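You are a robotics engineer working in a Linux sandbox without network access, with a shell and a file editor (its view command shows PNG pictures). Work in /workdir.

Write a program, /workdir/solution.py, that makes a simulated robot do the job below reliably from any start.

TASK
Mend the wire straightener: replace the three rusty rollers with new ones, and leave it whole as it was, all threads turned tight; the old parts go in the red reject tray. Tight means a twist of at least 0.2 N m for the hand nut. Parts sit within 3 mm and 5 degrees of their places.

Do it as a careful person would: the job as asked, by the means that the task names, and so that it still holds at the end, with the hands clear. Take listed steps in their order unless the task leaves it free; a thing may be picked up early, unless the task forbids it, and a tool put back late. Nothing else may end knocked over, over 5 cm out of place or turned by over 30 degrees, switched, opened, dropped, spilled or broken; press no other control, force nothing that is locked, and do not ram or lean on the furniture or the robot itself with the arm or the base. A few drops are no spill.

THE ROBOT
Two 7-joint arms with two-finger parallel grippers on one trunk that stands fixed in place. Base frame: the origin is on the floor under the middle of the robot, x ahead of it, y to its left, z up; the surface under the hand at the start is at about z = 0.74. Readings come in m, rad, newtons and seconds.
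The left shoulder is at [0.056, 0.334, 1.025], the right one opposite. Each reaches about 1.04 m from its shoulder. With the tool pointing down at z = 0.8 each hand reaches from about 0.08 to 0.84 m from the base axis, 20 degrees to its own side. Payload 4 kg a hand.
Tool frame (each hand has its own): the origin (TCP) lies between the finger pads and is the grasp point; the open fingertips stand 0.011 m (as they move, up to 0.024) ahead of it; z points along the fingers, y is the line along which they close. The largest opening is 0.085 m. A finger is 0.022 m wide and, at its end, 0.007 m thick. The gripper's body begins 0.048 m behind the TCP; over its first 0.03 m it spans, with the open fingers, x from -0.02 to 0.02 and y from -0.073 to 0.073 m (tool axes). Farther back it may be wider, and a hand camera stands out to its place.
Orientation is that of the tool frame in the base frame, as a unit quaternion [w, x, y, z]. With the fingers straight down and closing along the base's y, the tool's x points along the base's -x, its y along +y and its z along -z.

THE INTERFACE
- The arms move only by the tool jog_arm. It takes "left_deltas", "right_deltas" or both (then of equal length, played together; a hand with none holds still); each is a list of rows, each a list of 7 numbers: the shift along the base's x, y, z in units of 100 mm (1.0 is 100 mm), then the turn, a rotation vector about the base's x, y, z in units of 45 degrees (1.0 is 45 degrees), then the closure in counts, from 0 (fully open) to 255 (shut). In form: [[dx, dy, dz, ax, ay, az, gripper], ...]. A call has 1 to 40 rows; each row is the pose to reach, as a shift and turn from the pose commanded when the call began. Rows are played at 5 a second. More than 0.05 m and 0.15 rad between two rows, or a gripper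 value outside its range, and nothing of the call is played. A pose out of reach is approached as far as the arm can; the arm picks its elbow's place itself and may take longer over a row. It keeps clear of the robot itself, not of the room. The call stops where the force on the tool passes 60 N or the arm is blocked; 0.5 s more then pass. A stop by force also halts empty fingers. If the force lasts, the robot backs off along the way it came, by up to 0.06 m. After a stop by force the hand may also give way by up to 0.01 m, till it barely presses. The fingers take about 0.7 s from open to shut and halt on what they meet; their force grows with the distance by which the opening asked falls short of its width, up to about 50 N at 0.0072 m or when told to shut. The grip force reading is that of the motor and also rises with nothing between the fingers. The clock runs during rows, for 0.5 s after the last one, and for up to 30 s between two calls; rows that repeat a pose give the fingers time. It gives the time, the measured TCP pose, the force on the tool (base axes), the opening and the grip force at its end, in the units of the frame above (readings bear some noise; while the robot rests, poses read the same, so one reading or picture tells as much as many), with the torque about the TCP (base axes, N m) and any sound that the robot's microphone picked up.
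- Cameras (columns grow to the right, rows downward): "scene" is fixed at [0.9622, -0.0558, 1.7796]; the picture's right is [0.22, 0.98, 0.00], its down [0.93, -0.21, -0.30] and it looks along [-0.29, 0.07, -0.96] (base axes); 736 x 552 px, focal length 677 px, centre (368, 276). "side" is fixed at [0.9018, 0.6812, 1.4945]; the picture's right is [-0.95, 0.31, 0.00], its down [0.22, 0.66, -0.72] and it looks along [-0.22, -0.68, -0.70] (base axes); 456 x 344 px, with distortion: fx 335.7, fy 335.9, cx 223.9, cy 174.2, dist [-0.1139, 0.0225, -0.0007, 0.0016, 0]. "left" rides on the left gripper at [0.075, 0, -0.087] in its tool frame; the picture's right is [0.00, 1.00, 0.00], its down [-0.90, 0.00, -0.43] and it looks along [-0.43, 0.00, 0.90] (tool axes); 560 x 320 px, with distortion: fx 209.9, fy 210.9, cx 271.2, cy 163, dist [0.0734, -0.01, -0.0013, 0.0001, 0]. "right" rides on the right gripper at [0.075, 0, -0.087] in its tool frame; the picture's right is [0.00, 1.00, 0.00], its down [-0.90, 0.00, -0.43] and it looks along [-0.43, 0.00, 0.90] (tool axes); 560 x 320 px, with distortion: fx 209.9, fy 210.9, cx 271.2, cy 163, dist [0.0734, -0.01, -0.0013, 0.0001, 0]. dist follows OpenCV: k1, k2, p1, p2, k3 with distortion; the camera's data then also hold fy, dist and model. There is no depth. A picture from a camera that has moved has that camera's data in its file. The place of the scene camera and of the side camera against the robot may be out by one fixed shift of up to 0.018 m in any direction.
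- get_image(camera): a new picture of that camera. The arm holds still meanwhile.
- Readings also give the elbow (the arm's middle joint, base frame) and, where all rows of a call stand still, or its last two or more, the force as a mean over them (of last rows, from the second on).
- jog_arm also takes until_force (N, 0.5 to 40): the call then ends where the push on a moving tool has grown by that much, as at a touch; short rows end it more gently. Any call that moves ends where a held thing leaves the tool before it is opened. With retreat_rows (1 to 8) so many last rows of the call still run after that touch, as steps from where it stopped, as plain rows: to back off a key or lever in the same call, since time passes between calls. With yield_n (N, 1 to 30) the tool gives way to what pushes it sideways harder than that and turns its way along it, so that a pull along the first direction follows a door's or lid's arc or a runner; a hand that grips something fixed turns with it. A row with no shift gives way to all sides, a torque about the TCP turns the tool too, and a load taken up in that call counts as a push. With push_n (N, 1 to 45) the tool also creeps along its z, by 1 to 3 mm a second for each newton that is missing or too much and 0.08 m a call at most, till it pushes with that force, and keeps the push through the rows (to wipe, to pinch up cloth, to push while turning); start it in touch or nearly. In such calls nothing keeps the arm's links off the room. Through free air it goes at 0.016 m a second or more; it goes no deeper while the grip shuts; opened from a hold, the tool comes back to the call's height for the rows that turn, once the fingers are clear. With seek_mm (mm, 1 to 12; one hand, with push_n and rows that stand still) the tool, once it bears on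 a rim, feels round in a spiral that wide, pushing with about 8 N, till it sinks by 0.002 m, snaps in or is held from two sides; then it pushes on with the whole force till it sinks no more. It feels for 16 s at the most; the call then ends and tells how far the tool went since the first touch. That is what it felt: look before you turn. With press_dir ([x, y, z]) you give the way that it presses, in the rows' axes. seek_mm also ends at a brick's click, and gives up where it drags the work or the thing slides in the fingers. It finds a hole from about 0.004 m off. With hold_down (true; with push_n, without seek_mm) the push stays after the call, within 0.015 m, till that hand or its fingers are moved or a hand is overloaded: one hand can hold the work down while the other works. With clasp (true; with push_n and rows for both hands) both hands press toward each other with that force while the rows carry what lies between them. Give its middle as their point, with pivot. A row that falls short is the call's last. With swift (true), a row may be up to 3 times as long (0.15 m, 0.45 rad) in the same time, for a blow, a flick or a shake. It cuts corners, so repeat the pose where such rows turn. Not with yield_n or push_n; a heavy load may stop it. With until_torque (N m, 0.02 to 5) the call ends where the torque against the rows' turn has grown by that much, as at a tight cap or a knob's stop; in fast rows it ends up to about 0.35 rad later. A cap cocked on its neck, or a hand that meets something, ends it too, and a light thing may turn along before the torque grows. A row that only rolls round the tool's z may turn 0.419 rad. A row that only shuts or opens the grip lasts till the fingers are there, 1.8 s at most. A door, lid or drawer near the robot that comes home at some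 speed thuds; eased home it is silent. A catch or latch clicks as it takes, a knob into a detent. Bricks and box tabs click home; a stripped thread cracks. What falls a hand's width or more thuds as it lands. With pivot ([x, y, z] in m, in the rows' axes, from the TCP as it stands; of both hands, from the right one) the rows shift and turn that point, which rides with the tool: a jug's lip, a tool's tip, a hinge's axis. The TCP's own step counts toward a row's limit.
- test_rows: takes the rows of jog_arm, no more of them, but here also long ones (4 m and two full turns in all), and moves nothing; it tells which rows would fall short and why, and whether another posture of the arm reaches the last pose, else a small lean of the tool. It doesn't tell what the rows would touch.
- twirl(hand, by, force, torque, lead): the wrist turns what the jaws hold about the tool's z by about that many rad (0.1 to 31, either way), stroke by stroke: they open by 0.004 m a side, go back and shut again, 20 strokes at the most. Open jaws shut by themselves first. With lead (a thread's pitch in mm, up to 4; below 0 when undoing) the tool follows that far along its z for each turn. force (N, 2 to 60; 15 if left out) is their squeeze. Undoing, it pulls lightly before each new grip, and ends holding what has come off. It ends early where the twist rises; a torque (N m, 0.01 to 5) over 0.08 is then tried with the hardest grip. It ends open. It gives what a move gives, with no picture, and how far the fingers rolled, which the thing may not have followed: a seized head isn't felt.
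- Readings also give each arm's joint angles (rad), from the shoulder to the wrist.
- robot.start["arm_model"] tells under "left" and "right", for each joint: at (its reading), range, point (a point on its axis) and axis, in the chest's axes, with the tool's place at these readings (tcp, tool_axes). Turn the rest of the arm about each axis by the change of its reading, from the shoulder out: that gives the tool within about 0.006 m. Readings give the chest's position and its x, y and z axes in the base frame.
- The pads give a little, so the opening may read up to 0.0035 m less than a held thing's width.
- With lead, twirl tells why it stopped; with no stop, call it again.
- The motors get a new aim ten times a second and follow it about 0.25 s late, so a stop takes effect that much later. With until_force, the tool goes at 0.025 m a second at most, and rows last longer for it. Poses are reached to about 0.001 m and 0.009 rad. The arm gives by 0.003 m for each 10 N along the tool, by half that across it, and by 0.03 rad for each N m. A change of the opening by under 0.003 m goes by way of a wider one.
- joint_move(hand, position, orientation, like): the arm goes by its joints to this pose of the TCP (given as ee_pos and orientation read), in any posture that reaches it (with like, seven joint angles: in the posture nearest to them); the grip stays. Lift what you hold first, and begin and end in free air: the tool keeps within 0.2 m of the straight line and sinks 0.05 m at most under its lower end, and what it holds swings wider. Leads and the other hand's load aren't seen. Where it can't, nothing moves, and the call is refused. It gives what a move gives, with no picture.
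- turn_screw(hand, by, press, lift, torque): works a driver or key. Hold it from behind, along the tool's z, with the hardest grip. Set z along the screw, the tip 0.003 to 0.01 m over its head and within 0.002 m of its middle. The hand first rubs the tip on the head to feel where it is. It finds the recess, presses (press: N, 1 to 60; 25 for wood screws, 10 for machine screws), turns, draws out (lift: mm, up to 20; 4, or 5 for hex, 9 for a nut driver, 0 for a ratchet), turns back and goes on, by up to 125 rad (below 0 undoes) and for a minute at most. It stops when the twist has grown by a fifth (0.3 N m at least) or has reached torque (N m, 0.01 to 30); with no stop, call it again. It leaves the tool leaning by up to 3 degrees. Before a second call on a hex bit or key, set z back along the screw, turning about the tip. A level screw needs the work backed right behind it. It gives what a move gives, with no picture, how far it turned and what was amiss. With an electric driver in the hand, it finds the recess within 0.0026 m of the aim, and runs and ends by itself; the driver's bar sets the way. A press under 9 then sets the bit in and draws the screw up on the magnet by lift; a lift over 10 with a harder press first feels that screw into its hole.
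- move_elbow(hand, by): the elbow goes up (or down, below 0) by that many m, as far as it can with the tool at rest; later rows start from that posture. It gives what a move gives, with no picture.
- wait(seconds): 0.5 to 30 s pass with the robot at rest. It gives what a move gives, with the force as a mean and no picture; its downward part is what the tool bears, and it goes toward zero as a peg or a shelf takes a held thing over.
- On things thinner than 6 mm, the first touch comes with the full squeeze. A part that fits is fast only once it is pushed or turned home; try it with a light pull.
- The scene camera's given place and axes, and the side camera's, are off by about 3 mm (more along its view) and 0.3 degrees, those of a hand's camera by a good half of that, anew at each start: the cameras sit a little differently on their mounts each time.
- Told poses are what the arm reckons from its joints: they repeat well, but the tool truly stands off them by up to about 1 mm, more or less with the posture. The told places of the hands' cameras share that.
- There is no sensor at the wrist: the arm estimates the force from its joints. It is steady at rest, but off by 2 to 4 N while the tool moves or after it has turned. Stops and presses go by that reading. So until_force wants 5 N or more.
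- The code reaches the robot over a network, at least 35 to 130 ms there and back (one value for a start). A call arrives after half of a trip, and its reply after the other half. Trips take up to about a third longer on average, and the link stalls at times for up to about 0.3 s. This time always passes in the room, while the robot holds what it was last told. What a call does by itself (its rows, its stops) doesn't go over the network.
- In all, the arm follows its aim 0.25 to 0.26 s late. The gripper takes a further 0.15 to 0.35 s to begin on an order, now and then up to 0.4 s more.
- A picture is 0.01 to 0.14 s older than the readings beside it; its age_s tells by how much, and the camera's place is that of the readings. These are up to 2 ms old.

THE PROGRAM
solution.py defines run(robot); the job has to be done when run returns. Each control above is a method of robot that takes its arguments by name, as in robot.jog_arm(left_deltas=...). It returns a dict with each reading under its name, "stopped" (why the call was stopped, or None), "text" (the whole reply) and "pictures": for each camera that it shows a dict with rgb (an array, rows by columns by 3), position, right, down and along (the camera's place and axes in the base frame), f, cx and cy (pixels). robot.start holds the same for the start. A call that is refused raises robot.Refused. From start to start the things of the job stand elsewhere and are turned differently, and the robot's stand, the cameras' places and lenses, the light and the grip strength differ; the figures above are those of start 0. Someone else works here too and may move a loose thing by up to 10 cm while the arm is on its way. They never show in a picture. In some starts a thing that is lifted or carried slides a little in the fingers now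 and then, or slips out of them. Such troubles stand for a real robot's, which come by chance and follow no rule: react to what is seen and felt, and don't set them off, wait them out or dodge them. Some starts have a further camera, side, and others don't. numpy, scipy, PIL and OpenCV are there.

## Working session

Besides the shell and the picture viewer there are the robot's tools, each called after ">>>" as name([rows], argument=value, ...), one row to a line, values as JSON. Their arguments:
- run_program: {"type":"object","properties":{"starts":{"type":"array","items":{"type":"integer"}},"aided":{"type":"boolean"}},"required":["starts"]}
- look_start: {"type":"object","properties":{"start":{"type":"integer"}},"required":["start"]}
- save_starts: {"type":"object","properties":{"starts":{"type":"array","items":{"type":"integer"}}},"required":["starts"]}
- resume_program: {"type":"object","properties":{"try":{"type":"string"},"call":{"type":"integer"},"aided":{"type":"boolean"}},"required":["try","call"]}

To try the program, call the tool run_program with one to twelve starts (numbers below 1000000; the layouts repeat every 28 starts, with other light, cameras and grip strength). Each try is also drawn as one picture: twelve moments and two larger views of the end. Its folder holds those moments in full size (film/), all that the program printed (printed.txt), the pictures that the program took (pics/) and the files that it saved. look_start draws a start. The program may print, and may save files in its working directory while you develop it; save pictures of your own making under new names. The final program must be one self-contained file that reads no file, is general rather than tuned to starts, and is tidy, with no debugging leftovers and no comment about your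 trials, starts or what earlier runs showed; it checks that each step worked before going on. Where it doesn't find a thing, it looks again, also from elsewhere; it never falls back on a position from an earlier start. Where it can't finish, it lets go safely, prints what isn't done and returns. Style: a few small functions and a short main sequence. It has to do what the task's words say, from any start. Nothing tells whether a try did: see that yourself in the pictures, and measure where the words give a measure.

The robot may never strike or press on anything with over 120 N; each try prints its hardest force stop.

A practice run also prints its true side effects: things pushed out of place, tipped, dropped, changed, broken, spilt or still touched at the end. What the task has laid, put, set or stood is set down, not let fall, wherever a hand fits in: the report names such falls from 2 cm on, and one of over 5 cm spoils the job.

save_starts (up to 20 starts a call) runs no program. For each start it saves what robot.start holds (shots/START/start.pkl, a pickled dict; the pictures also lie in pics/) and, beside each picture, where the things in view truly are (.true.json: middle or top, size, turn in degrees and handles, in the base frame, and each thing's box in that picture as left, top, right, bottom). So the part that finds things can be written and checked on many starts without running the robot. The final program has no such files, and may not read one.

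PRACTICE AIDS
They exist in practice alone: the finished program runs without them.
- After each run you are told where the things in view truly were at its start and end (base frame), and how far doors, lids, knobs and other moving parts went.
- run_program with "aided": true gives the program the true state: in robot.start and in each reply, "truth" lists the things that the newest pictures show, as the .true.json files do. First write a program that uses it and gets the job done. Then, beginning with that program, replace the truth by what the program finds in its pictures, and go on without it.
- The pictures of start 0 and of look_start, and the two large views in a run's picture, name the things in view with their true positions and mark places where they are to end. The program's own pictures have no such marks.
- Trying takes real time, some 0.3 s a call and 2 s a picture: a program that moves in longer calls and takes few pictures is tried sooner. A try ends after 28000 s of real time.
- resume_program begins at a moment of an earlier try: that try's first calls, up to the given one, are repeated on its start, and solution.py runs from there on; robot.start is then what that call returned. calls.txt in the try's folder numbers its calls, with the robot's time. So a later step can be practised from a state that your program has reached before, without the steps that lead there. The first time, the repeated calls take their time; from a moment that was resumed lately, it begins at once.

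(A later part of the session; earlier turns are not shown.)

```bash
cd /workdir && cat src/a_model.py src/b_see.py
```

```text
"""Mend the wire straightener: take it apart, swap the rusty rollers and put it together again.

Every thing, the hands too, is modelled as a few rounded prisms. The same shapes serve to find
it in pictures, to tell what hides what, and to keep moves clear. Lengths are in metres.
"""
import contextlib
import itertools

import cv2
import numpy as np
from scipy.spatial.transform import Rotation

TABLE = 0.74
UP = np.array([0.0, 0.0, 1.0])
RNG = np.random.default_rng(0)


class Trouble(Exception):
    """A step could not be done."""


class Slipped(Trouble):
    """The part is not in the fingers."""


# ---------------------------------------------------------------- poses

def frame(shift=(0, 0, 0), turn=(0, 0, 0)):
    pose = np.eye(4)
    pose[:3, :3] = Rotation.from_rotvec(turn).as_matrix()
    pose[:3, 3] = shift
    return pose


def carried(pose, points):
    return points @ pose[:3, :3].T + pose[:3, 3]


def shifted(pose, shift):
    return frame(shift) @ pose


def turn_of(pose):
    return Rotation.from_matrix(pose[:3, :3]).as_rotvec()


def tilt_of(pose):
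    return np.arccos(min(abs(pose[2, 2]), 1.0))


def levelled(pose):
    return frame([*pose[:2, 3], TABLE], UP * np.arctan2(pose[1, 0], pose[0, 0]))


def headed_like(model, pose):
    """The pose, turned end for end if that brings it nearer to the model."""
    return pose @ frame(turn=UP * np.pi * (pose[:3, 0] @ model[:3, 0] < 0))


def wrapped(angle):
    return (angle + np.pi) % (2 * np.pi) - np.pi


inverse, norm = np.linalg.inv, np.linalg.norm


# ---------------------------------------------------------------- shapes

def block(length, width, bottom, top, x=0, y=0, corner=0):
    """An upright prism, given in mm. A flat one is only a marking or the mouth of a hole."""
    return np.array([x, y, bottom, top, length / 2, width / 2, corner]) / 1000


def disc(diameter, bottom, top, x=0, y=0):
    return block(diameter, diameter, bottom, top, x, y, diameter / 2)


LONG_ROW, SHORT_ROW, STUDS = (-93, -31, 31, 93), (-62, 0, 62), (-145, 145)
PINS = [(x, 20) for x in LONG_ROW] + [(x, -20) for x in SHORT_ROW]
ROLLER = [disc(43.4, 0, 18)] + [disc(ring, 18.6, 18.6) for ring in (27.3, 18.6, 12.3)]

# kind: (colour of the first prism, prisms)
KINDS = {
    "body": ("blue", [block(320.5, 100, 0, 19)]
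             + [block(22, 59.5, 19, 54.8, x) for x in STUDS] + [disc(6.2, 55, 71.5, x) for x in STUDS]
             + [disc(6.5, 19, 53.6, *pin) for pin in PINS] + [disc(22.3, 19, 24, *pin) for pin in PINS]),
    "roller": ("grey", ROLLER),
    "rusty roller": ("rust", ROLLER),
    "long bar": ("brass", [block(214.5, 20.4, 0, 12)] + [disc(10.6, 12.3, 12.3, x) for x in LONG_ROW]),
    "short bar": ("brass", [block(152.3, 20.4, 0, 12)] + [disc(10.6, 12.3, 12.3, x) for x in SHORT_ROW]),
    "guard": ("yellow", [block(70, 14.4, 6, top, corner=2) for top in (26.2, 6)] + [block(321, 93, 0, 4.5)]),
    "nut": ("dark", [disc(26.5, 5, 16), disc(8, 16, 16), disc(15.5, 0, 5)]),
    "tray": ("red", [block(200, 130, 30, 30, corner=10), block(191, 121, 0, 3)]
             + [block(3, 124, 0, 30, x) for x in (-98.5, 98.5)]
             + [block(194, 3, 0, 30, 0, y) for y in (-63.5, 63.5)]),
    "board": ("wood", [block(230, 70, 0, 10)] + [disc(8, 10, 21, x) for x in (-70, 0, 70)]),
    "sheet": ("white", [block(420, 300, -160, 0, y=150)]),
}
SHEET_SLOPE = 1.0

# A part that stands on edge is handled as a block of its size.
TWO_FACED = ("roller", "rusty roller", "long bar", "short bar")
ON_EDGE = " on edge"
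KINDS.update({kind + ON_EDGE: (colour, [block(2000 * first[4], 1000 * first[3], 0, 2000 * first[5])])
              for kind, (colour, (first, *_)) in KINDS.items() if kind in (*TWO_FACED, "nut")})


def outline(prism, spacing, grow=0.0):
    """Points round the top of a prism, with their outward normals."""
    x, y, _, top, half_x, half_y, corner = prism
    half = np.array([half_x, half_y]) - corner
    points, normals = [], []
    for k in range(4):
        out = np.array([np.cos(k * np.pi / 2), np.sin(k * np.pi / 2)])
        along = np.array([-out[1], out[0]])
        count = int(np.ceil(2 * half[1 - k % 2] / spacing - 1e-6))
        for t in (np.arange(count) + 0.5) / max(count, 1):
            points.append(half * (out + (2 * t - 1) * along))
            normals.append(out)
        count = int(np.ceil((corner + grow) * np.pi / 2 / spacing))
        for t in (np.arange(count) + 0.5) / max(count, 1) * np.pi / 2:
            points.append(half * (out + along))
            normals.append(np.cos(t) * out + np.sin(t) * along)
    normals = np.pad(normals, ((0, 0), (0, 1)))
    return np.pad(points, ((0, 0), (0, 1))) + (corner + grow) * normals + [x, y, top], normals


class Thing:
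    """A rigid thing, placed in the room or on the thing that bears it."""

    def __init__(self, kind, place, bearer=None):
        self.kind, self.place, self.bearer = kind, place, bearer
        self.seat = place

    @property
    def prisms(self):
        return KINDS[self.kind][1]

    @property
    def round(self):
        return self.prisms[0][4] == self.prisms[0][6]

    @property
    def middle(self):
        return UP * self.prisms[0][3] / 2

    @property
    def underside(self):
        """The lower edges, and the markings as they repeat below, as flat prisms."""
        heights = [p[2] if p[3] > p[2] else self.prisms[0][3] - p[2] for p in self.prisms]
        return [np.r_[p[:2], height, height, p[4:]] for p, height in zip(self.prisms, heights)]

    @property
    def pose(self):
        return self.bearer.pose @ self.place if self.bearer else self.place

    def flip(self):
        self.put(self.pose @ frame(2 * self.middle, [np.pi, 0, 0]), self.bearer)

    def put(self, pose, bearer):
        self.bearer = bearer
        self.place = inverse(bearer.pose) @ pose if bearer else pose

    def distance(self, points, opaque=False):
        """Signed distance from each point to the thing, or to what of it hides the view."""
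        x, y, z = carried(inverse(self.pose), points).T
        prisms = self.prisms[:1] if opaque and self.kind == "guard" else self.prisms
        nearest = np.inf
        for mid_x, mid_y, bottom, top, half_x, half_y, corner in prisms:
            if top > bottom:
                flat = beyond(abs(x - mid_x) - half_x + corner, abs(y - mid_y) - half_y + corner)
                nearest = np.minimum(nearest, beyond(flat - corner, np.maximum(bottom - z, z - top)))
        return nearest.T


def beyond(a, b):
    return np.hypot(np.maximum(a, 0), np.maximum(b, 0)) + np.minimum(np.maximum(a, b), 0)


def skin(prism, grow=0.0):
    """Points spread over the sides of a prism."""
    spacing = np.clip(min(prism[4:6]), 0.004, 0.016)
    ring = outline(prism, spacing, grow + 1e-5)[0]
    height = prism[3] - prism[2]
    return np.vstack([ring - UP * t for t in np.linspace(0, height, int(height / spacing / 1.5) + 2)])


def cloud(prisms):
    return np.vstack([skin(prism) for prism in prisms])


def distances(points, things):
    """The distance from each point to the nearest of the things, up to 0.06."""
    least = np.full(points.shape[:-1], 0.06)
    for thing in things:
        size = max(norm(abs(p[:2]) + p[4:6]) + abs(p[2:4]).max() for p in thing.prisms)
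        near = norm(points - thing.pose[:3, 3], axis=-1) < size + 0.08
        if near.any():
            margin = 0.012 * (thing.kind == "sheet")
            least[near] = np.minimum(least[near], thing.distance(points[near]) - margin)
    return least


def gap(points, things):
    return distances(points, things).min()
# ---------------------------------------------------------------- seeing

# Colours as log(red / green) and log(blue / green), less those of the table.
PALETTE = [("table", 0.0, 0.0), ("grey", 0.25, 0.16), ("blue", 0.08, 0.5), ("wood", 0.44, -0.11),
           ("floor", 0.28, -0.08), ("brass", 0.37, -0.42), ("yellow", 0.35, -1.3),
           ("rust", 0.52, 0.1), ("red", 1.15, 0.15)]
GRID = np.stack(np.meshgrid(np.arange(0.25, 1.15, 0.005), np.arange(-0.75, 0.75, 0.005)), -1)

# How far a pose may be out before a look: three shifts and three turns, in the thing's axes.
ON_TABLE = (0.005, 0.005, 0.0005, 0.003, 0.003, 0.03)
ON_SEAT = (0.001, 0.001, 0.002, 0.01, 0.01, 0.005)
ASKEW = (0.004, 0.004, 0.005, 0.2, 0.2, 0.03)
IN_HAND = (0.003, 0.0005, 0.003, 0.005, 0.01, 0.006)
TIPPED_IN_HAND = (0.003, 0.0005, 0.003, 0.005, 0.08, 0.006)


class Picture:
    """A picture with its camera. Its part that the hands do not hide is marked as clear."""

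    def __init__(self, data, mount, hands):
        self.data, self.mount = data, mount
        rgb = cv2.GaussianBlur(np.float32(data["rgb"]), (0, 0), 0.6)
        self.shade = np.sqrt(rgb + 10)
        axes = np.column_stack([data["right"], data["down"], data["along"]])
        self.told = frame(data["position"], Rotation.from_matrix(axes).as_rotvec())
        logs = np.log(cv2.GaussianBlur(rgb, (0, 0), 0.8) + 4)
        tint = logs[..., ::2] - logs[..., 1:2]
        faded = tint.max(-1)
        table = faded < np.percentile(faded, 12) + 0.08
        self.tint = tint - np.median(tint[table], axis=0)
        self.light = logs.mean(-1) - np.median(logs[table].mean(-1))
        self.clear = ~self.covered(hands)

    def camera(self, change=np.zeros(6)):
        """The camera's pose, corrected for how it sits on its mount."""
        return self.told @ frame(*(self.mount + change).reshape(2, 3))

    def pixels(self, points, change=np.zeros(6)):
        x, y, z = np.moveaxis(carried(inverse(self.camera(change)), points), -1, 0)
        x, y = x / np.maximum(z, 1e-3), y / np.maximum(z, 1e-3)
        k1, k2, p1, p2, k3 = self.data.get("dist", np.zeros(5))
        r = np.minimum(x * x + y * y, 3.0)
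        gain = 1 + r * (k1 + r * (k2 + r * k3)) + np.clip(2 * (p1 * y + p2 * x), -0.1, 0.1)
        u = self.data["f"] * (x * gain + p2 * r) + self.data["cx"]
        v = self.data.get("fy", self.data["f"]) * (y * gain + p1 * r) + self.data["cy"]
        return np.stack([u, v], -1) - 0.5

    def coloured(self, colour):
        if colour in ("white", "dark"):
            return self.coloured("grey") & ((self.light > 0.3) == (colour == "white"))
        gaps = [norm(self.tint - entry[1:], axis=-1) for entry in PALETTE]
        return np.argmin(gaps, axis=0) == [entry[0] for entry in PALETTE].index(colour)

    def covered(self, things, grow=0.002):
        mask = np.zeros(self.shade.shape[:2], np.uint8)
        for thing in things:
            for prism in thing.prisms:
                points = carried(thing.pose, skin(prism, grow))
                points = points[carried(inverse(self.camera()), points)[:, 2] > 0.02]
                if len(points):
                    cv2.fillConvexPoly(mask, cv2.convexHull(np.int32(self.pixels(points))), 1)
        return mask > 0


def sample(image, pixels):
    """The image's values at a 2-d array of pixel positions; zero outside it."""
    return cv2.remap(np.float32(image), np.float32(pixels), None, cv2.INTER_LINEAR)


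def misfit(picture, thing):
    """The share of the thing's rim at which it is seen to fall short or to go on."""
    inside, outside = (outline(thing.prisms[0], 0.005, grow)[0] for grow in (-0.006, 0.008))

    def shows(colour, points):
        pixels = picture.pixels(carried(thing.pose, points[None]))
        return sample(picture.coloured(colour) & picture.clear, pixels)

    colour = KINDS[thing.kind][0]
    return shows("table", inside).mean() + np.mean(shows(colour, outside) * shows(colour, outside * [1, 1, 0]))


def search(picture, thing, others, around=None, radius=0.16):
    """Where on the table the thing's top is best seen by its colour, and how well (0 to 1)."""
    face = thing.prisms[0]
    rest = frame(turn=[SHEET_SLOPE * (thing.kind == "sheet"), 0, 0])
    spacing = (face[4] + face[5]) / 8
    rim = outline(face, spacing)[0]
    inside = carried(rest, np.vstack([rim + (rim.mean(0) - rim) * t for t in (0.05, 0.2, 0.5)]))
    outside = carried(rest, outline(face, spacing, 0.008)[0])
    shown = picture.clear & ~picture.covered(t for t in others if t.kind not in ("tray", "board"))
    seen = picture.coloured(KINDS[thing.kind][0]) & shown
    hit = sample(seen, picture.pixels(np.insert(GRID, 2, TABLE + face[3], axis=-1))) > 0.5
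    if around is not None:
        hit &= norm(GRID - around[:2], axis=-1) < radius + face[4]
    if not hit.any():
        return thing.pose, 0.0
    if thing.kind == "body":
        hit = cv2.morphologyEx(np.uint8(hit), cv2.MORPH_CLOSE, np.ones((19, 19))) > 0
        seen = np.maximum(seen, 0.5 * ~picture.coloured("table"))
    layers = np.float32(np.dstack([seen * shown, shown]))

    def placed(places, points):
        flat = (points[..., 0] + 1j * points[..., 1]) * np.exp(1j * places[:, 2:])
        height = np.broadcast_to(points[..., 2] + TABLE, flat.shape)
        return np.stack([flat.real + places[:, :1], flat.imag + places[:, 1:2], height], -1)

    def share(places, points):
        coloured, known = sample(layers, picture.pixels(placed(places, points))).mean(1).T
        return coloured / np.maximum(known, 0.35 if thing.kind == "sheet" else 0.85)

    places = np.column_stack([RNG.choice(GRID[hit], 6000), RNG.uniform(-np.pi, np.pi, 6000)])
    for scatter in 0.7 ** np.arange(11):
        foot, tip = np.moveaxis(placed(places, rest[:3, [3, 2]].T), 1, 0)
        sight = picture.camera()[:3, 3] - foot
        facing = ((tip - foot) * sight).sum(1) > 0.35 * norm(sight, axis=1)
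        scores = (share(places, inside) - share(places, outside)) * facing
        best = places[np.argsort(-scores)[:int(4 + 40 * scatter)]]
        steps = RNG.normal(size=(500, 3)) * scatter * [spacing, spacing, 0.2]
        places = np.vstack([best, RNG.choice(best, 500) + steps])
    x, y, yaw = places[0]
    return frame([x, y, TABLE], UP * yaw) @ rest, scores.max()


def visible_edges(picture, parts, things):
    """Points on the parts' upper edges that nothing hides, with their outward normals."""
    eye = picture.camera()[:3, 3]
    spacing = 2.5 * norm(eye - parts[0].pose[:3, 3]) / picture.data["f"]
    edges = [(part.pose, *outline(prism, spacing * (1 if prism[6] else 2))) for part in parts
             for prism in part.prisms + (part.underside if part.pose[2, 2] < 0.8 else [])]
    points = np.vstack([carried(pose, ring) for pose, ring, _ in edges])
    normals = np.vstack([out @ pose[:3, :3].T for pose, _, out in edges])
    shown = sample(picture.clear, picture.pixels(points[None]))[0] == 1
    sight = (eye - points) / norm(eye - points, axis=1, keepdims=True)
    rays = points[:, None] + sight[:, None] * np.geomspace(0.001, 0.1, 30)[:, None]
    for thing in things:
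        if thing.kind not in ("hand", "tray", "sheet"):
            shown &= thing.distance(rays, opaque=True).min(1) > -0.0003
    return points[shown], normals[shown]


OFFSETS = np.arange(-24, 24.1, 0.5)


def edge_profiles(picture, thing, things):
    """Edge strength across each expected edge, and how the edges move with thing and camera."""
    parts = [thing] + [part for part in things if part.bearer is thing]
    points, normals = visible_edges(picture, parts, things)
    if len(points) == 0:
        return np.zeros((0, len(OFFSETS))), np.zeros((0, 12))
    pixels = picture.pixels(points)
    along = picture.pixels(points + 1e-4 * np.cross(thing.pose[:3, 2], normals)) - pixels
    across = along[:, ::-1] * [-1, 1] / norm(along, axis=1, keepdims=True)
    line = pixels[:, None] + across[:, None] * OFFSETS[:, None]
    shade = cv2.remap(picture.shade, np.float32(line), None, cv2.INTER_CUBIC,
                      borderMode=cv2.BORDER_REPLICATE)
    slope = np.gradient(shade, 0.5, axis=1)
    strength = norm(slope - 0.5 * slope.mean(-1, keepdims=True), axis=-1)
    local = carried(inverse(thing.pose), points)
    moves = [picture.pixels(carried(thing.pose @ frame(d[:3], d[3:6]), local), d[6:]) - pixels
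             for d in np.eye(12) * 1e-5]
    return strength ** 2 / (strength ** 2 + 0.1 ** 2), np.einsum("knd,nd->nk", moves, across) / 1e-5


def nearest_edges(strength, window):
    """For each profile, the offset in pixels of the likeliest edge and its weight."""
    before, at, after = strength[:, :-2], strength[:, 1:-1], strength[:, 2:]
    bend = np.minimum(before - 2 * at + after, -1e-9)
    offset = OFFSETS[1:-1] + 0.25 * np.clip((before - after) / bend, -1, 1)
    weight = at * ((at > before) & (at >= after)) * np.exp(-0.5 * (offset / window) ** 2)
    choice = np.arange(len(at)), weight.argmax(1)
    return offset[choice], weight[choice]


def align(pictures, thing, things, spread, mount_spread=np.zeros(6)):
    """Fit the thing's pose, and the camera's mount, to the edges seen. Gives the share found.

    The spreads tell how far each may be out: three shifts and three turns, in its own axes.
    """
    spread = np.append(spread, mount_spread)
    moved = np.zeros(12)
    for window in (None, None, 1.5, 1.0, 0.8, 0.8):
        profiles = [edge_profiles(picture, thing, things) for picture in pictures]
        strength, motion = (np.vstack(part) for part in zip(*profiles))
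        if len(strength) < 12:
            return 0.0
        motion = motion * spread
        if window:
            offset, weight = nearest_edges(strength, window)
            pull = motion.T * weight
            step = np.linalg.solve(pull @ motion + np.eye(12), pull @ offset - moved)
        else:
            step = best_leap(strength, motion, moved)
        moved += step
        thing.put(thing.pose @ frame(*(step * spread)[:6].reshape(2, 3)), thing.bearer)
        pictures[0].mount += (step * spread)[6:]
    return weight.mean()


def best_leap(strength, motion, moved):
    """Search widely for the change that lays the most expected edges on seen ones."""
    rows = np.arange(0, len(strength), len(strength) // 400 + 1)
    ridges = strength - cv2.blur(strength, (15, 1))
    best = np.zeros((1, 12))
    for scatter in 0.65 ** np.arange(8):
        leaps = np.vstack([best, RNG.choice(best, 1000) + scatter * RNG.normal(size=(1000, 12))])
        columns = np.clip(np.rint(2 * (leaps @ motion[rows].T - OFFSETS[0])), 0, len(OFFSETS) - 1)
        scores = ridges[rows, np.int32(columns)].mean(1) - 0.002 * ((leaps + moved) ** 2).sum(1)
        best = leaps[np.argsort(-scores)[:15]] * motion.any(0)
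    return best[0]


def clues(picture, part, others):
    """For each pixel: the part's colour, a clear view, and an edge as a vector at twice its angle."""
    colour = KINDS[part.kind][0]
    alike = (colour, "white", "yellow") if colour in ("grey", "brass") else (colour, "white")
    explained = picture.covered(thing for thing in others if KINDS[thing.kind][0] in alike)
    slope = np.gradient(picture.shade, axis=0) - 1j * np.gradient(picture.shade, axis=1)
    edge = (slope ** 2).sum(-1) / ((abs(slope) ** 2).sum(-1) + 0.05)
    layers = np.dstack([picture.coloured(colour) * (1 - 0.6 * explained), picture.clear, edge.real, edge.imag])
    return cv2.GaussianBlur(np.float32(layers * picture.clear[..., None]), (0, 0), 0.8)


class Fallen:
    """Searches pictures for a part at any height and slant. A guess is its middle and three angles."""

    def __init__(self, pictures, part, others):
        self.pictures, self.part, self.others = pictures, part, others
        self.views = [(picture, clues(picture, part, others)) for picture in pictures]
        solids = [p for p in part.prisms if p[3] > p[2] and p[5] < 0.03]
        self.hull = RNG.permutation(np.vstack([skin(p, -0.002) for p in solids]) - part.middle)[:40] * [1, 1, 0.8]
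        self.past_ends = np.outer([-1, 1], [part.prisms[0][4] + 0.014, 0, 0])
        rims = []
        for face in (part.prisms, part.underside):
            for prism in face:
                ring, out = outline(prism, min(prism[5], 0.02) / 2)
                rims.append(np.stack([ring - part.middle, np.cross(UP, out), out * (prism is face[0])], 1))
        self.edges, self.tangents, self.sides = RNG.permutation(np.vstack(rims))[:120].swapaxes(0, 1)

    def coloured(self, points):
        seen, known, *_ = sum(sample(layers, picture.pixels(points)).mean(1) for picture, layers in self.views).T
        return seen / np.maximum(known, 1.5)

    def score(self, guesses):
        axes, middles = Rotation.from_euler("ZYX", guesses[:, 3:]).inv().as_matrix(), guesses[:, None, :3]
        body, points = self.hull @ axes + middles, self.edges @ axes + middles
        found = expected = 0
        for picture, layers in self.views:
            eye = (axes * (picture.camera()[:3, 3] - middles)).sum(-1)
            shown = (eye[:, 2:] * self.edges[:, 2] > 0) | (eye @ self.sides.T > 0)
            pixels = picture.pixels(points)
            angle = 2 * np.angle((picture.pixels(points + 1e-4 * self.tangents @ axes) - pixels) @ [1, 1j])
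            _, known, cos, sin = np.moveaxis(sample(layers, pixels), -1, 0)
            found += (shown * (cos * np.cos(angle) + sin * np.sin(angle))).sum(1) / shown.sum(1)
            expected += (shown * known).sum(1) / shown.sum(1)
        sunk = (distances(body[:, :16], self.others) < 0) | (body[:, :16, 2] < TABLE)
        colour = 0.5 * self.coloured(body) - 0.3 * self.coloured(self.past_ends @ axes + middles)
        return colour + found / np.maximum(expected, 2.2) - sunk.mean(1)

    def best(self, around, roll, height, leaning):
        """The best (score, pose) near a point, resting on the table or leaning higher up."""
        free = np.array([1, 1, leaning, 1, leaning, leaning])
        middles = RNG.uniform(-1, 1, (20000, 3)) * [0.14, 0.14, 0.045 * leaning] + [*around[:2], TABLE + height]
        for scatter in (0.006, 0.003):
            likely = self.coloured(middles[:, None] + RNG.normal(size=(8, 3)) * self.part.prisms[0][5] / 3) ** 4
            likely = likely * (distances(middles, self.others) > -0.004) + 1e-9
            middles = RNG.normal(RNG.choice(middles, 8000, p=likely / likely.sum()), scatter * free[:3])
        steps = free * np.r_[0.003, 0.003, 0.003, 0.004 / self.part.prisms[0][[4, 4, 5]]]
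        guesses = np.hstack([middles, RNG.normal([0, 0, roll], [9, 3 * steps[4], 2 * steps[5]], (8000, 3))])
        for scatter in 0.8 ** np.arange(10):
            guesses = guesses[np.argsort(-self.score(guesses))[:int(4 + 120 * scatter ** 2)]]
            trials = RNG.normal(guesses, scatter * steps, (16, *guesses.shape))
            trials[0] = guesses
            scores = self.score(trials.reshape(-1, 6)).reshape(16, -1)
            guesses = trials[scores.argmax(0), np.arange(len(guesses))]
        middle, angles = guesses[scores.max(0).argmax()].reshape(2, 3)
        self.part.put(frame(middle, Rotation.from_euler("ZYX", angles).as_rotvec()) @ frame(-self.part.middle), None)
        return scores.max() - 0.2 * leaning + self.refine(), self.part.pose

    def refine(self):
        """Fit the part's pose to the edges. Gives the share found, less what it sinks into things."""
        seen = align(self.pictures, self.part, self.others + [self.part], np.multiply(ASKEW, 0.4))
        points = carried(self.part.pose, cloud(self.part.prisms))
        depth = -min(np.percentile(distances(points, self.others), 5), points[:, 2].min() - TABLE)
        return seen - np.clip(100 * (depth - 0.0012), 0, 0.3)

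    def fits(self, around):
        flat, on_edge = self.part.middle[2], self.part.prisms[0][5]
        rests = [(0, flat, False), (0, 0.05, True)]
        rests += [(np.pi / 2, on_edge, False)] * (self.part.kind != "guard")
        rests += [(np.pi, flat, False), (np.pi, 0.05, True)] * (self.part.kind == "nut")
        return [self.best(around, *rest) for rest in rests]
```

```bash
cd /workdir && cat src/c_arm.py src/d_find.py
```

```text
# ---------------------------------------------------------------- arms

WIDE_OPEN = 0.0853
WRIST = np.array([0, 0, -0.31])
DOWNWARD = frame(turn=[np.pi, 0, 0])


def fingertip(width):
    """How far the fingertips stand ahead of the TCP at this opening."""
    return np.sqrt(0.05715 ** 2 - (width / 2 - 0.0049) ** 2) - 0.0325


def tool(position, heading, lean):
    """The tool with its camera toward the heading and its fingers leaning out that way."""
    return frame(position, UP * heading) @ frame(turn=[0, -lean, 0]) @ DOWNWARD


def hand_prisms(width):
    half, tip = 500 * width, 1000 * fingertip(width)
    prisms = [block(40, 146, -78, -48), disc(90, -150, -70), disc(104, -370, -150),
              block(30, 44, -130, -72, -52), block(44, 44, -128, -80, 85), block(60, 100, -200, -140, 60)]
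    for side in (-1, 1):
        prisms += [block(22, 7, tip - 38, tip, 0, side * (half + 3.5)),
                   block(15, 13, tip - 38, tip - 8.5, 0, side * (half + 6.5)),
                   block(36, 28, -60, tip - 40, 0, side * (half + 17))]
    return prisms


class Arm(Thing):
    """A hand: its measured pose, the pose last commanded (aim) and its camera's mount."""

    def __init__(self, job, name):
        super().__init__("hand", np.eye(4))
        side = 1 if name == "left" else -1
        self.job, self.name = job, name
        self.shoulder = np.array([0.06, 0.33 * side, 1.025])
        self.home = tool([0.55, 0.5 * side, 1.1], -0.5 * side, 0.6)
        self.mount, self.opening = np.zeros(6), WIDE_OPEN
        self.note(job.robot.start)
        self.aim = self.place

    @property
    def prisms(self):
        return hand_prisms(self.read("gripper_width"))

    @property
    def load(self):
        return next((thing for thing in self.job.things if thing.bearer is self), None)

    def read(self, reading):
        return np.array(self.reply[f"{self.name}_{reading}"])

    def note(self, reply):
        self.reply = reply
        turn = Rotation.from_quat(np.roll(self.read("orientation"), -1))
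        self.place = frame(self.read("ee_pos"), turn.as_rotvec())

    def picture(self):
        return self.job.picture(self.name, self.mount)

    def bearing(self, pose):
        return np.arctan2(*(pose[:3, 3] - self.shoulder)[1::-1])

    def stretch(self, pose):
        return norm(carried(pose, WRIST) - self.shoulder)

    def spelled(self, pose):
        """A pose as position, swing from upright, and heading within the wrist's range."""
        swing = np.cross(-UP, pose[:3, 2]) / np.sinc(tilt_of(pose) / np.pi)
        ahead = (frame(turn=-swing) @ pose)[:2, 0]
        heading = self.bearing(pose) + wrapped(np.arctan2(ahead[1], ahead[0]) - self.bearing(pose))
        return np.array([*pose[:3, 3], *swing[:2], heading])

    def roll(self, pose):
        return self.spelled(pose)[5] - self.bearing(pose)

    def reaches(self, pose, most=0.725):
        outward = pose[:2, 2] @ [np.cos(self.bearing(pose)), np.sin(self.bearing(pose))]
        across = -self.bearing(pose) * np.sign(self.shoulder[1])
        return 0.33 < self.stretch(pose) < most and outward > -0.25 and across < 0.95 and pose[2, 2] < -0.3

    def line(self, start, end, step=0.04):
        a, b = self.spelled(start), self.spelled(end)
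        count = int(max(norm((b - a)[:3]) / step, norm((b - a)[3:]) / 0.12)) + 1
        return [frame(v[:3], [*v[3:5], 0]) @ tool((0, 0, 0), v[5], 0)
                for v in np.linspace(a, b, count + 1)[1:]]

    def play(self, poses, **options):
        """Go through the poses. Gives the reason if the move was stopped."""
        closure = 255 * (1 - self.opening / WIDE_OPEN)
        for first in range(0, len(poses), 40):
            some = poses[first:first + 40]
            rows = np.array([[*(pose - self.aim)[:3, 3] * 10,
                              *turn_of(pose @ inverse(self.aim)) / (np.pi / 4), closure] for pose in some])
            try:
                self.note(self.job.robot.jog_arm(**{f"{self.name}_deltas": rows.tolist()}, **options))
            except self.job.robot.Refused as refusal:
                raise Trouble(str(refusal)) from refusal
            stopped, self.aim = self.reply["stopped"], some[-1]
            give = 0.002 + 0.0008 * norm(self.read("force"))
            if stopped and "until_force" in options:
                self.aim = min(self.line(poses[0], self.aim, 0.0003), key=lambda p: norm(p - self.pose))
            elif stopped or "push_n" in options or norm((self.pose - self.aim)[:3, 3]) > give:
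                self.aim = self.pose
            self.check_hold(some)
            if stopped:
                return stopped
        return None

    def check_hold(self, poses):
        """A part that has left the fingers is taken to lie a little way back along the move."""
        if self.load and abs(self.read("gripper_width") - GRIPS[self.load.kind][0]) > 0.005:
            reached = np.argmin([norm(pose - self.pose) for pose in poses])
            self.load.put(poses[max(reached - 3, 0)] @ self.load.place, None)
            raise Slipped("a part slipped from the fingers")

    def grip(self, opening):
        self.opening = opening
        self.play([self.aim])

    def settle(self, pose):
        """Go to a pose nearby and take out the error that the arm reports there."""
        self.play(self.line(self.aim, pose, 0.02))
        if norm((pose - self.pose)[:3, 3]) > 0.001 or norm(turn_of(pose @ inverse(self.pose))) > 0.008:
            self.play(self.line(self.aim, pose @ inverse(self.pose) @ self.aim))

    def rise(self, height, step=0.015, **options):
        return self.play(self.line(self.aim, shifted(self.aim, UP * height), step), **options)

    def lower(self, depth):
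        """Go down gently until something bears the hand."""
        return self.rise(-depth, 0.003, until_force=8)


# ---------------------------------------------------------------- planning

# kind: (width in the fingers, opening to come down with, fingertips' height over its foot)
GRIPS = {"roller": (0.044, 0.053, 0.002), "rusty roller": (0.044, 0.053, 0.002),
         "long bar": (0.02, 0.031, 0.0025), "short bar": (0.02, 0.031, 0.0025),
         "guard": (0.014, 0.035, 0.008), "nut": (0.026, 0.037, 0.0025)}
GRIPS.update({kind: (2 * first[5], 2 * first[5] + 0.009, 0.6 * first[3])
              for kind, (_, (first, *_)) in KINDS.items() if kind.endswith(ON_EDGE)})
HAND_CLOUDS = {kind: cloud(hand_prisms(grip[1])) for kind, grip in GRIPS.items()}
LEANS = (0, 0.2, 0.35, 0.5, 0.65, 0.8, 0.95, 1.1)
HOVER = 0.05


class Job:
    """The robot and all that is known of the things on the table."""

    def __init__(self, robot):
        self.robot = robot
        self.arms = [Arm(self, "left"), Arm(self, "right")]
        self.scene_mount = np.zeros(6)
        self.bare = None
        self.body, self.tray, self.board, self.sheet = (
            Thing(kind, np.eye(4)) for kind in ("body", "tray", "board", "sheet"))
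        self.things = self.arms + [self.body, self.tray, self.board, self.sheet]
        self.rollers = [self.fitted("roller", x, y, 24) for x, y in PINS]
        self.bars = [self.fitted("long bar", 0, 20, 42), self.fitted("short bar", 0, -20, 42)]
        self.guard = self.fitted("guard", 0, 0, 55)
        self.nuts = [self.fitted("nut", x, 0, 60) for x in STUDS]
        self.spares = [Thing("roller", np.eye(4)) for _ in range(3)]
        self.things += self.spares

    def fitted(self, kind, *seat):
        self.things.append(Thing(kind, frame(np.array(seat) / 1000), self.body))
        return self.things[-1]

    def apart_from(self, *things):
        return [other for other in self.things if other not in things and other.bearer not in things]

    def lying(self, *but):
        """All things that are not a hand or in one, but for those given and what they bear."""
        return self.apart_from(*self.arms, *but)

    def picture(self, camera="scene", mount=None):
        data = self.robot.get_image(camera=camera)["pictures"][camera]
        return Picture(data, self.scene_mount if mount is None else mount, self.arms)


def hand_gap(job, part, pose):
    """How freely the opened hand stands at a pose, the part itself aside."""
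    points = carried(pose, HAND_CLOUDS[part.kind])
    return gap(points, job.lying(part)) if points[:, 2].min() > TABLE - 0.002 else -1.0


def hold(part, lean, higher=0.0):
    """The tool's pose in the part's axes when it grips the part with that lean."""
    width, _, height = GRIPS[part.kind]
    pad = height + higher + 0.010 * np.cos(lean) + 0.011 * np.sin(lean)
    return tool(UP * pad, 0, lean) @ frame([0, 0, 0.010 - fingertip(width)])


def workable(arm, pose):
    return arm.reaches(pose) and arm.reaches(shifted(pose, UP * HOVER)) and abs(arm.roll(pose)) < 2.81


def effort(arm, pose):
    stretch, roll = arm.stretch(shifted(pose, UP * HOVER)), abs(arm.roll(pose))
    return 2 * tilt_of(pose) + 0.2 * roll + 5 * max(roll - 2.5, 0) + 2 * stretch + 40 * max(stretch - 0.705, 0)


def stance(job, arm, part, where, grip, turns):
    """The best (cost, tool pose) that holds the part at a place, turned one of so many ways."""
    poses = [where @ frame(turn=UP * turn) @ grip for turn in np.arange(turns) * 2 * np.pi / turns]
    best = np.inf, None
    for pose in sorted((p for p in poses if workable(arm, p)), key=lambda p: effort(arm, p)):
        if effort(arm, pose) < best[0]:
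            room = hand_gap(job, part, pose)
            cost = effort(arm, pose) + (300 * max(0.005 - room, 0)) ** 2
            if room > -0.002 and cost < best[0]:
                best = cost, pose
    return best


def choose_grip(job, part, goal=None, arms=None, leans=LEANS):
    """The best (cost, arm, tool pose, grip) to take the part so that it can go to the goal."""
    best = np.inf, None, None, None
    turns = 36 if part.round else 1
    heights = (0, 0.003, 0.006, 0.009) if part.kind.endswith("roller") else (0,)
    for higher, lean, arm, flip in itertools.product(heights, leans, arms or job.arms,
                                                     (0,) if part.round else (0, np.pi)):
        grip = frame(turn=UP * flip) @ hold(part, lean, higher)
        cost, pose = stance(job, arm, part, part.pose, grip, turns)
        cost += 200 * higher
        if goal is not None and cost < best[0]:
            cost += stance(job, arm, part, goal, grip, turns)[0]
        if cost < best[0]:
            best = cost, arm, pose, grip
    return best


def free_places(job, part, arm, grip, near=None):
    """Bare places on the table to which the arm can bring the part, the nearest to a pose first."""
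    near = levelled(part.pose if near is None else near)
    foot, yaw = cloud(part.prisms), turn_of(near)[2]
    places = [frame([x, y, TABLE], UP * (yaw + turn)) for x in np.arange(0.32, 0.95, 0.03)
              for y in np.arange(-0.66, 0.67, 0.03) for turn in np.arange(-2.8, 3.3, 0.4)]
    places = [place for place in places if arm.reaches(place @ grip, 0.69)]
    places.sort(key=lambda place: norm((place - near)[:3, 3]) + 0.08 * norm(turn_of(place @ inverse(near))))
    for room in (0.05, 0.025):
        for place in places:
            points = carried(place, foot)
            cells = (points[None, :, :2] - GRID[0, 0]) / 0.005
            if sample(job.bare, cells).min() > 0.5 and gap(points, job.lying(part)) > room:
                yield place


def tray_places(job, part):
    for x, y in itertools.product((0, -0.058, 0.058, -0.03, 0.03), (0, -0.02, 0.02)):
        place = job.tray.pose @ frame([x, y, 0.004])
        if gap(carried(place, cloud(part.prisms)) + UP * 0.008, job.lying(part)) > 0.006:
            yield place


def routes(arm, goal):
    """Ways from the hand's pose to the goal, as lists of corners, the shortest first."""
    direct = arm.line(arm.aim, goal)
    ways = [[goal]]
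    for height in max(arm.aim[2, 3], goal[2, 3]) + np.array([0, 0.015, 0.03, 0.05, 0.08, 0.12, 0.2]):
        above = [shifted(pose, UP * (height - pose[2, 3])) for pose in (arm.aim, goal)]
        ways += [above[:1] + [goal], above[1:] + [goal], above + [goal]]
    for size in np.linspace(0.02, 0.25, 300):
        picks = np.sort(RNG.integers(len(direct), size=RNG.integers(1, 3)))
        ways.append([shifted(direct[k], size * RNG.uniform([-1, -1, -0.2], 1)) for k in picks] + [goal])
    return sorted(ways, key=lambda way: 0.03 * len(way) + norm(
        np.diff([pose[:3, 3] for pose in [arm.aim] + way], axis=0) * [1, 1, 2], axis=1).sum())


def travel(job, arm, goal):
    """Move through free air, clear of all things, with the other arm out of the way."""
    for other in job.arms:
        if other is not arm and goal is not arm.home and norm(other.aim - other.home) > 0.05:
            travel(job, other, other.home)
    load, others = arm.load, job.apart_from(arm)
    points = cloud(arm.prisms + hand_prisms(max(arm.opening, arm.read("gripper_width")))[6:])
    if load:
        points = np.vstack([points, carried(load.place, cloud(load.prisms))])

    def room(pose):
        return min(gap(carried(pose, points), others), carried(pose, points)[:, 2].min() - TABLE)

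    needed = min(0.012, room(arm.aim) - 0.002, room(goal) - 0.002)
    for way in routes(arm, goal):
        legs = list(zip([arm.aim] + way, way))
        fine = [pose for leg in legs for pose in arm.line(*leg, 0.015)]
        if all(arm.reaches(pose, 0.73) for pose in fine) and all(room(pose) > needed for pose in fine):
            stopped = arm.play([pose for leg in legs for pose in arm.line(*leg) + [leg[1]]])
            if stopped:
                raise Trouble(f"the {arm.name} arm was stopped on its way ({stopped})")
            return
    raise Trouble(f"no clear way for the {arm.name} arm")


def go_home(job):
    for arm in job.arms:
        if norm(arm.aim - arm.home) > 0.05:
            travel(job, arm, arm.home)


# ---------------------------------------------------------------- finding

WELL_SEEN, BODY_SEEN, FULLY_SEEN = 0.54, 0.61, 0.68    # shares of a thing's edges to be found
FAIR_FIT, SURE_FIT = 1.2, 1.7                          # scores of a fallen part's pose, out of 2.5

# Shifts and turns of the straightener that lay its rollers on one another.
LOOK_ALIKES = [(0.031 * k, 0, np.pi * k) for k in range(-2, 3)]


def views(job, arm, point, distance, rolls):
    """Poses, one for each roll of the wrist, in which the hand points at the point from afar."""
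    hand, options = cloud(hand_prisms(WIDE_OPEN)), itertools.product(LEANS + (-0.2,), (0, 0.05, 0.1, 0.2))
    stands = [frame(point, UP * arm.bearing(frame(point))) @ tool((0, 0, 0), 0, lean)
              @ frame(-UP * (distance + more))
              for lean, more in sorted(options, key=lambda option: abs(option[0]) + 5 * option[1])]
    for stand in stands:
        poses = [stand @ frame(turn=-UP * roll) for roll in rolls]
        if arm.reaches(stand, 0.715) and all(gap(carried(p, hand), job.lying()) > 0.02 for p in poses):
            return poses[::1 if arm.roll(arm.aim) < 0 else -1]
    return []


def photograph(job, point, distance, rolls=(-1.7, 0, 1.7), arms=None):
    """Pictures of a point from several sides, by the nearer hand that gets there."""
    for arm in sorted(arms or job.arms, key=lambda arm: norm(arm.pose[:3, 3] - point) + bool(arm.load)):
        pictures = []
        for pose in views(job, arm, point, distance, rolls):
            arm.opening = 0 if arm.load else WIDE_OPEN
            travel(job, arm, pose)
            pictures.append(arm.picture())
        if pictures:
            return pictures
    return []


def best_fit(job, picture, thing, guesses):
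    """Fit a thing on the table from several guesses (x, y, turn), and keep the best result."""
    start, fits = levelled(thing.pose), []
    for x, y, turn in guesses:
        thing.put(start @ frame([x, y, 0], UP * turn), None)
        fits.append((align([picture], thing, job.things, ON_TABLE), thing.pose))
    thing.put(max(fits, key=lambda fit: fit[0])[1], None)


def spot(job, picture, thing, around=None):
    """Search one picture for a thing that lies on the table, and note its pose if it is there."""
    pose, share = search(picture, thing, job.lying(thing), around)
    if share < (0.75 if thing.round else 0.55):
        return False
    thing.put(pose if thing is job.sheet else headed_like(thing.pose, pose), None)
    if thing is job.body:
        best_fit(job, picture, thing, itertools.product((0, -0.016, 0.016), [0], (0, np.pi)))
        best_fit(job, picture, thing, LOOK_ALIKES)
    elif thing is not job.sheet:
        align([picture], thing, job.things, ON_TABLE)
    return True


def find(job, thing, around=None):
    """Look for a thing with the scene camera, then with the hands from several places."""
    if any(arm.load for arm in job.arms) and spot(job, job.picture(), thing, around):
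        return
    go_home(job)
    if spot(job, job.picture(), thing, around):
        return
    sweep = [np.array([x, y, TABLE]) for y in (0.35, 0, -0.35) for x in (0.55, 0.85)]
    for point in ([] if around is None else [around]) + sweep:
        if any(spot(job, picture, thing) for picture in photograph(job, point, 0.25, [0])):
            return
    raise Trouble(f"cannot find the {thing.kind}")


def find_fallen(job, part):
    """Search from several sides for a part that may lie anyhow. True if it has hardly moved."""
    before, last = part.pose, carried(part.pose, part.middle)
    part.kind = part.kind.removesuffix(ON_EDGE)
    part.put(levelled(part.pose), None)
    go_home(job)
    scene, others, fits, visited = job.picture(), job.lying(part), [(0, part.pose)], []
    near, far = (search(scene, part, others, last, radius)[0][:3, 3] for radius in (0.2, 1.0))
    for point in (near, last, far):
        if max(fit[0] for fit in fits) < SURE_FIT and all(norm((point - p)[:2]) > 0.04 for p in visited):
            visited.append(point)
            pictures = photograph(job, np.array([*point[:2], TABLE + 0.03]), 0.12)
            fits += Fallen(pictures, part, others).fits(point) if pictures else []
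    score, pose = max(fits, key=lambda fit: fit[0])
    part.put(headed_like(before, pose), None)
    if pose[2, 2] < 0 and part.kind in TWO_FACED:
        part.flip()
    if score < FAIR_FIT:
        find(job, part)
    return norm(carried(part.pose, part.middle) - last) < 0.01


def notice_changes(job):
    """Find anew each thing that the scene camera does not show in its place."""
    picture = job.picture()
    for thing in job.lying(job.sheet):
        if thing.bearer is None and tilt_of(thing.pose) < 0.5 and misfit(picture, thing) > 0.12:
            before, worst = thing.pose, misfit(picture, thing)
            if spot(job, picture, thing, before[:3, 3]) and misfit(picture, thing) > worst / 2:
                thing.put(before, None)


def look(job, picture, thing):
    """Measure a thing on the table in a hand's picture. False if it is not where it was."""
    before = thing.pose
    thing.put(levelled(before), None)
    seen = align([picture], thing, job.things, ON_TABLE)
    if seen > (BODY_SEEN if thing is job.body else WELL_SEEN) and misfit(picture, thing) < 0.18:
        return norm((thing.pose - before)[:2, 3]) < 0.02
    thing.put(before, None)
    if thing.kind in GRIPS:
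        return find_fallen(job, thing)
    find(job, thing, before[:3, 3])
    return False


def look_round(job, arm, part):
    """Measure a part that may lie on or against something. False if it is not where it was."""
    pictures = photograph(job, carried(part.pose, part.middle), 0.09, arms=[arm]) or [arm.picture()]
    for thing in (job.body, job.board):
        before = thing.pose
        if align(pictures, thing, job.things, ON_TABLE) < WELL_SEEN:
            thing.put(before, None)
    return align(pictures, part, job.things, ASKEW) > WELL_SEEN or find_fallen(job, part)


def look_at_load(job, arm):
    """Measure the held part, taking it as tipped only if that fits clearly better. Gives the picture."""
    picture, part = arm.picture(), arm.load
    seen, square = align([picture], part, job.things, IN_HAND), part.place
    if align([picture], part, job.things, TIPPED_IN_HAND) < seen + 0.055:
        part.place = square
    return picture


def unfold(job):
    """Lift both hands clear of the table's things and bring the arms into their home posture."""
    for arm in job.arms:
        arm.rise(1.12 - arm.pose[2, 3], 0.04)
    for arm in job.arms:
        turn = np.roll(Rotation.from_rotvec(turn_of(arm.home)).as_quat(), 1)
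        with contextlib.suppress(job.robot.Refused):
            arm.note(job.robot.joint_move(hand=arm.name, position=arm.home[:3, 3].tolist(),
                                          orientation=turn.tolist(), like=[-0.7, 0.2, 0, 1.5, 0, 1, 0.9]))
            arm.aim = arm.home


def calibrate(job, arm):
    """Learn how the hand's camera sits, from views of the straightener with the wrist rolled."""
    for _ in range(3):
        pictures = photograph(job, job.body.pose[:3, 3], 0.15, arms=[arm])
        if pictures:
            best_fit(job, pictures[1], job.body, itertools.product(*[(0, -0.013, 0.013)] * 2, [0]))
            job.body.put(levelled(job.body.pose), None)
            if align(pictures, job.body, job.things, ON_TABLE, [0.002] * 3 + [0.004] * 3) > FULLY_SEEN:
                return
        arm.mount[:] = 0
        find(job, job.body)
    raise Trouble("cannot make out the straightener from near")


def survey(job):
    """Find all things, and the bare parts of the table."""
    find(job, job.body)
    find(job, job.sheet)
    for arm in job.arms:
        calibrate(job, arm)
    go_home(job)
    pictures = [job.picture()] + [arm.picture() for arm in job.arms]
    align(pictures[:1], job.body, job.things, np.zeros(6), [0.01] * 3 + [0.003] * 3)
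    for thing in [job.sheet, job.tray, job.board] + job.spares:
        if not spot(job, pictures[0], thing):
            find(job, thing)
    ground = np.insert(GRID, 2, TABLE, axis=-1)
    bare = sum(sample(picture.coloured("table"), picture.pixels(ground)) for picture in pictures)
    bare = cv2.morphologyEx(np.uint8(bare > 0.5), cv2.MORPH_CLOSE, np.ones((5, 5)))
    job.bare = cv2.erode(bare, np.ones((9, 9)))


def rusty_rollers(job):
    """Tell the three rusty rollers from the others by their colour, once they lie bare."""
    ring = outline(disc(36, 18, 18), 0.003)[0]
    for distance in (0.16, 0.2, 0.13):
        pictures = photograph(job, job.body.pose[:3, 3], distance)
        if pictures and look(job, pictures[-1], job.body):
            rings = np.array([carried(roller.pose, ring) for roller in job.rollers])
            redness = np.max([np.median(sample(picture.tint[..., 0] * picture.clear, picture.pixels(rings)), 1)
                              for picture in pictures], axis=0)
            order = np.argsort(-redness)
            if redness[order[2]] - redness[order[3]] > 0.12:
                for k in order[:3]:
                    job.rollers[k].kind = "rusty roller"
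                return [job.rollers[k] for k in order[:3]]
    raise Trouble("cannot tell which three rollers are rusty")
```

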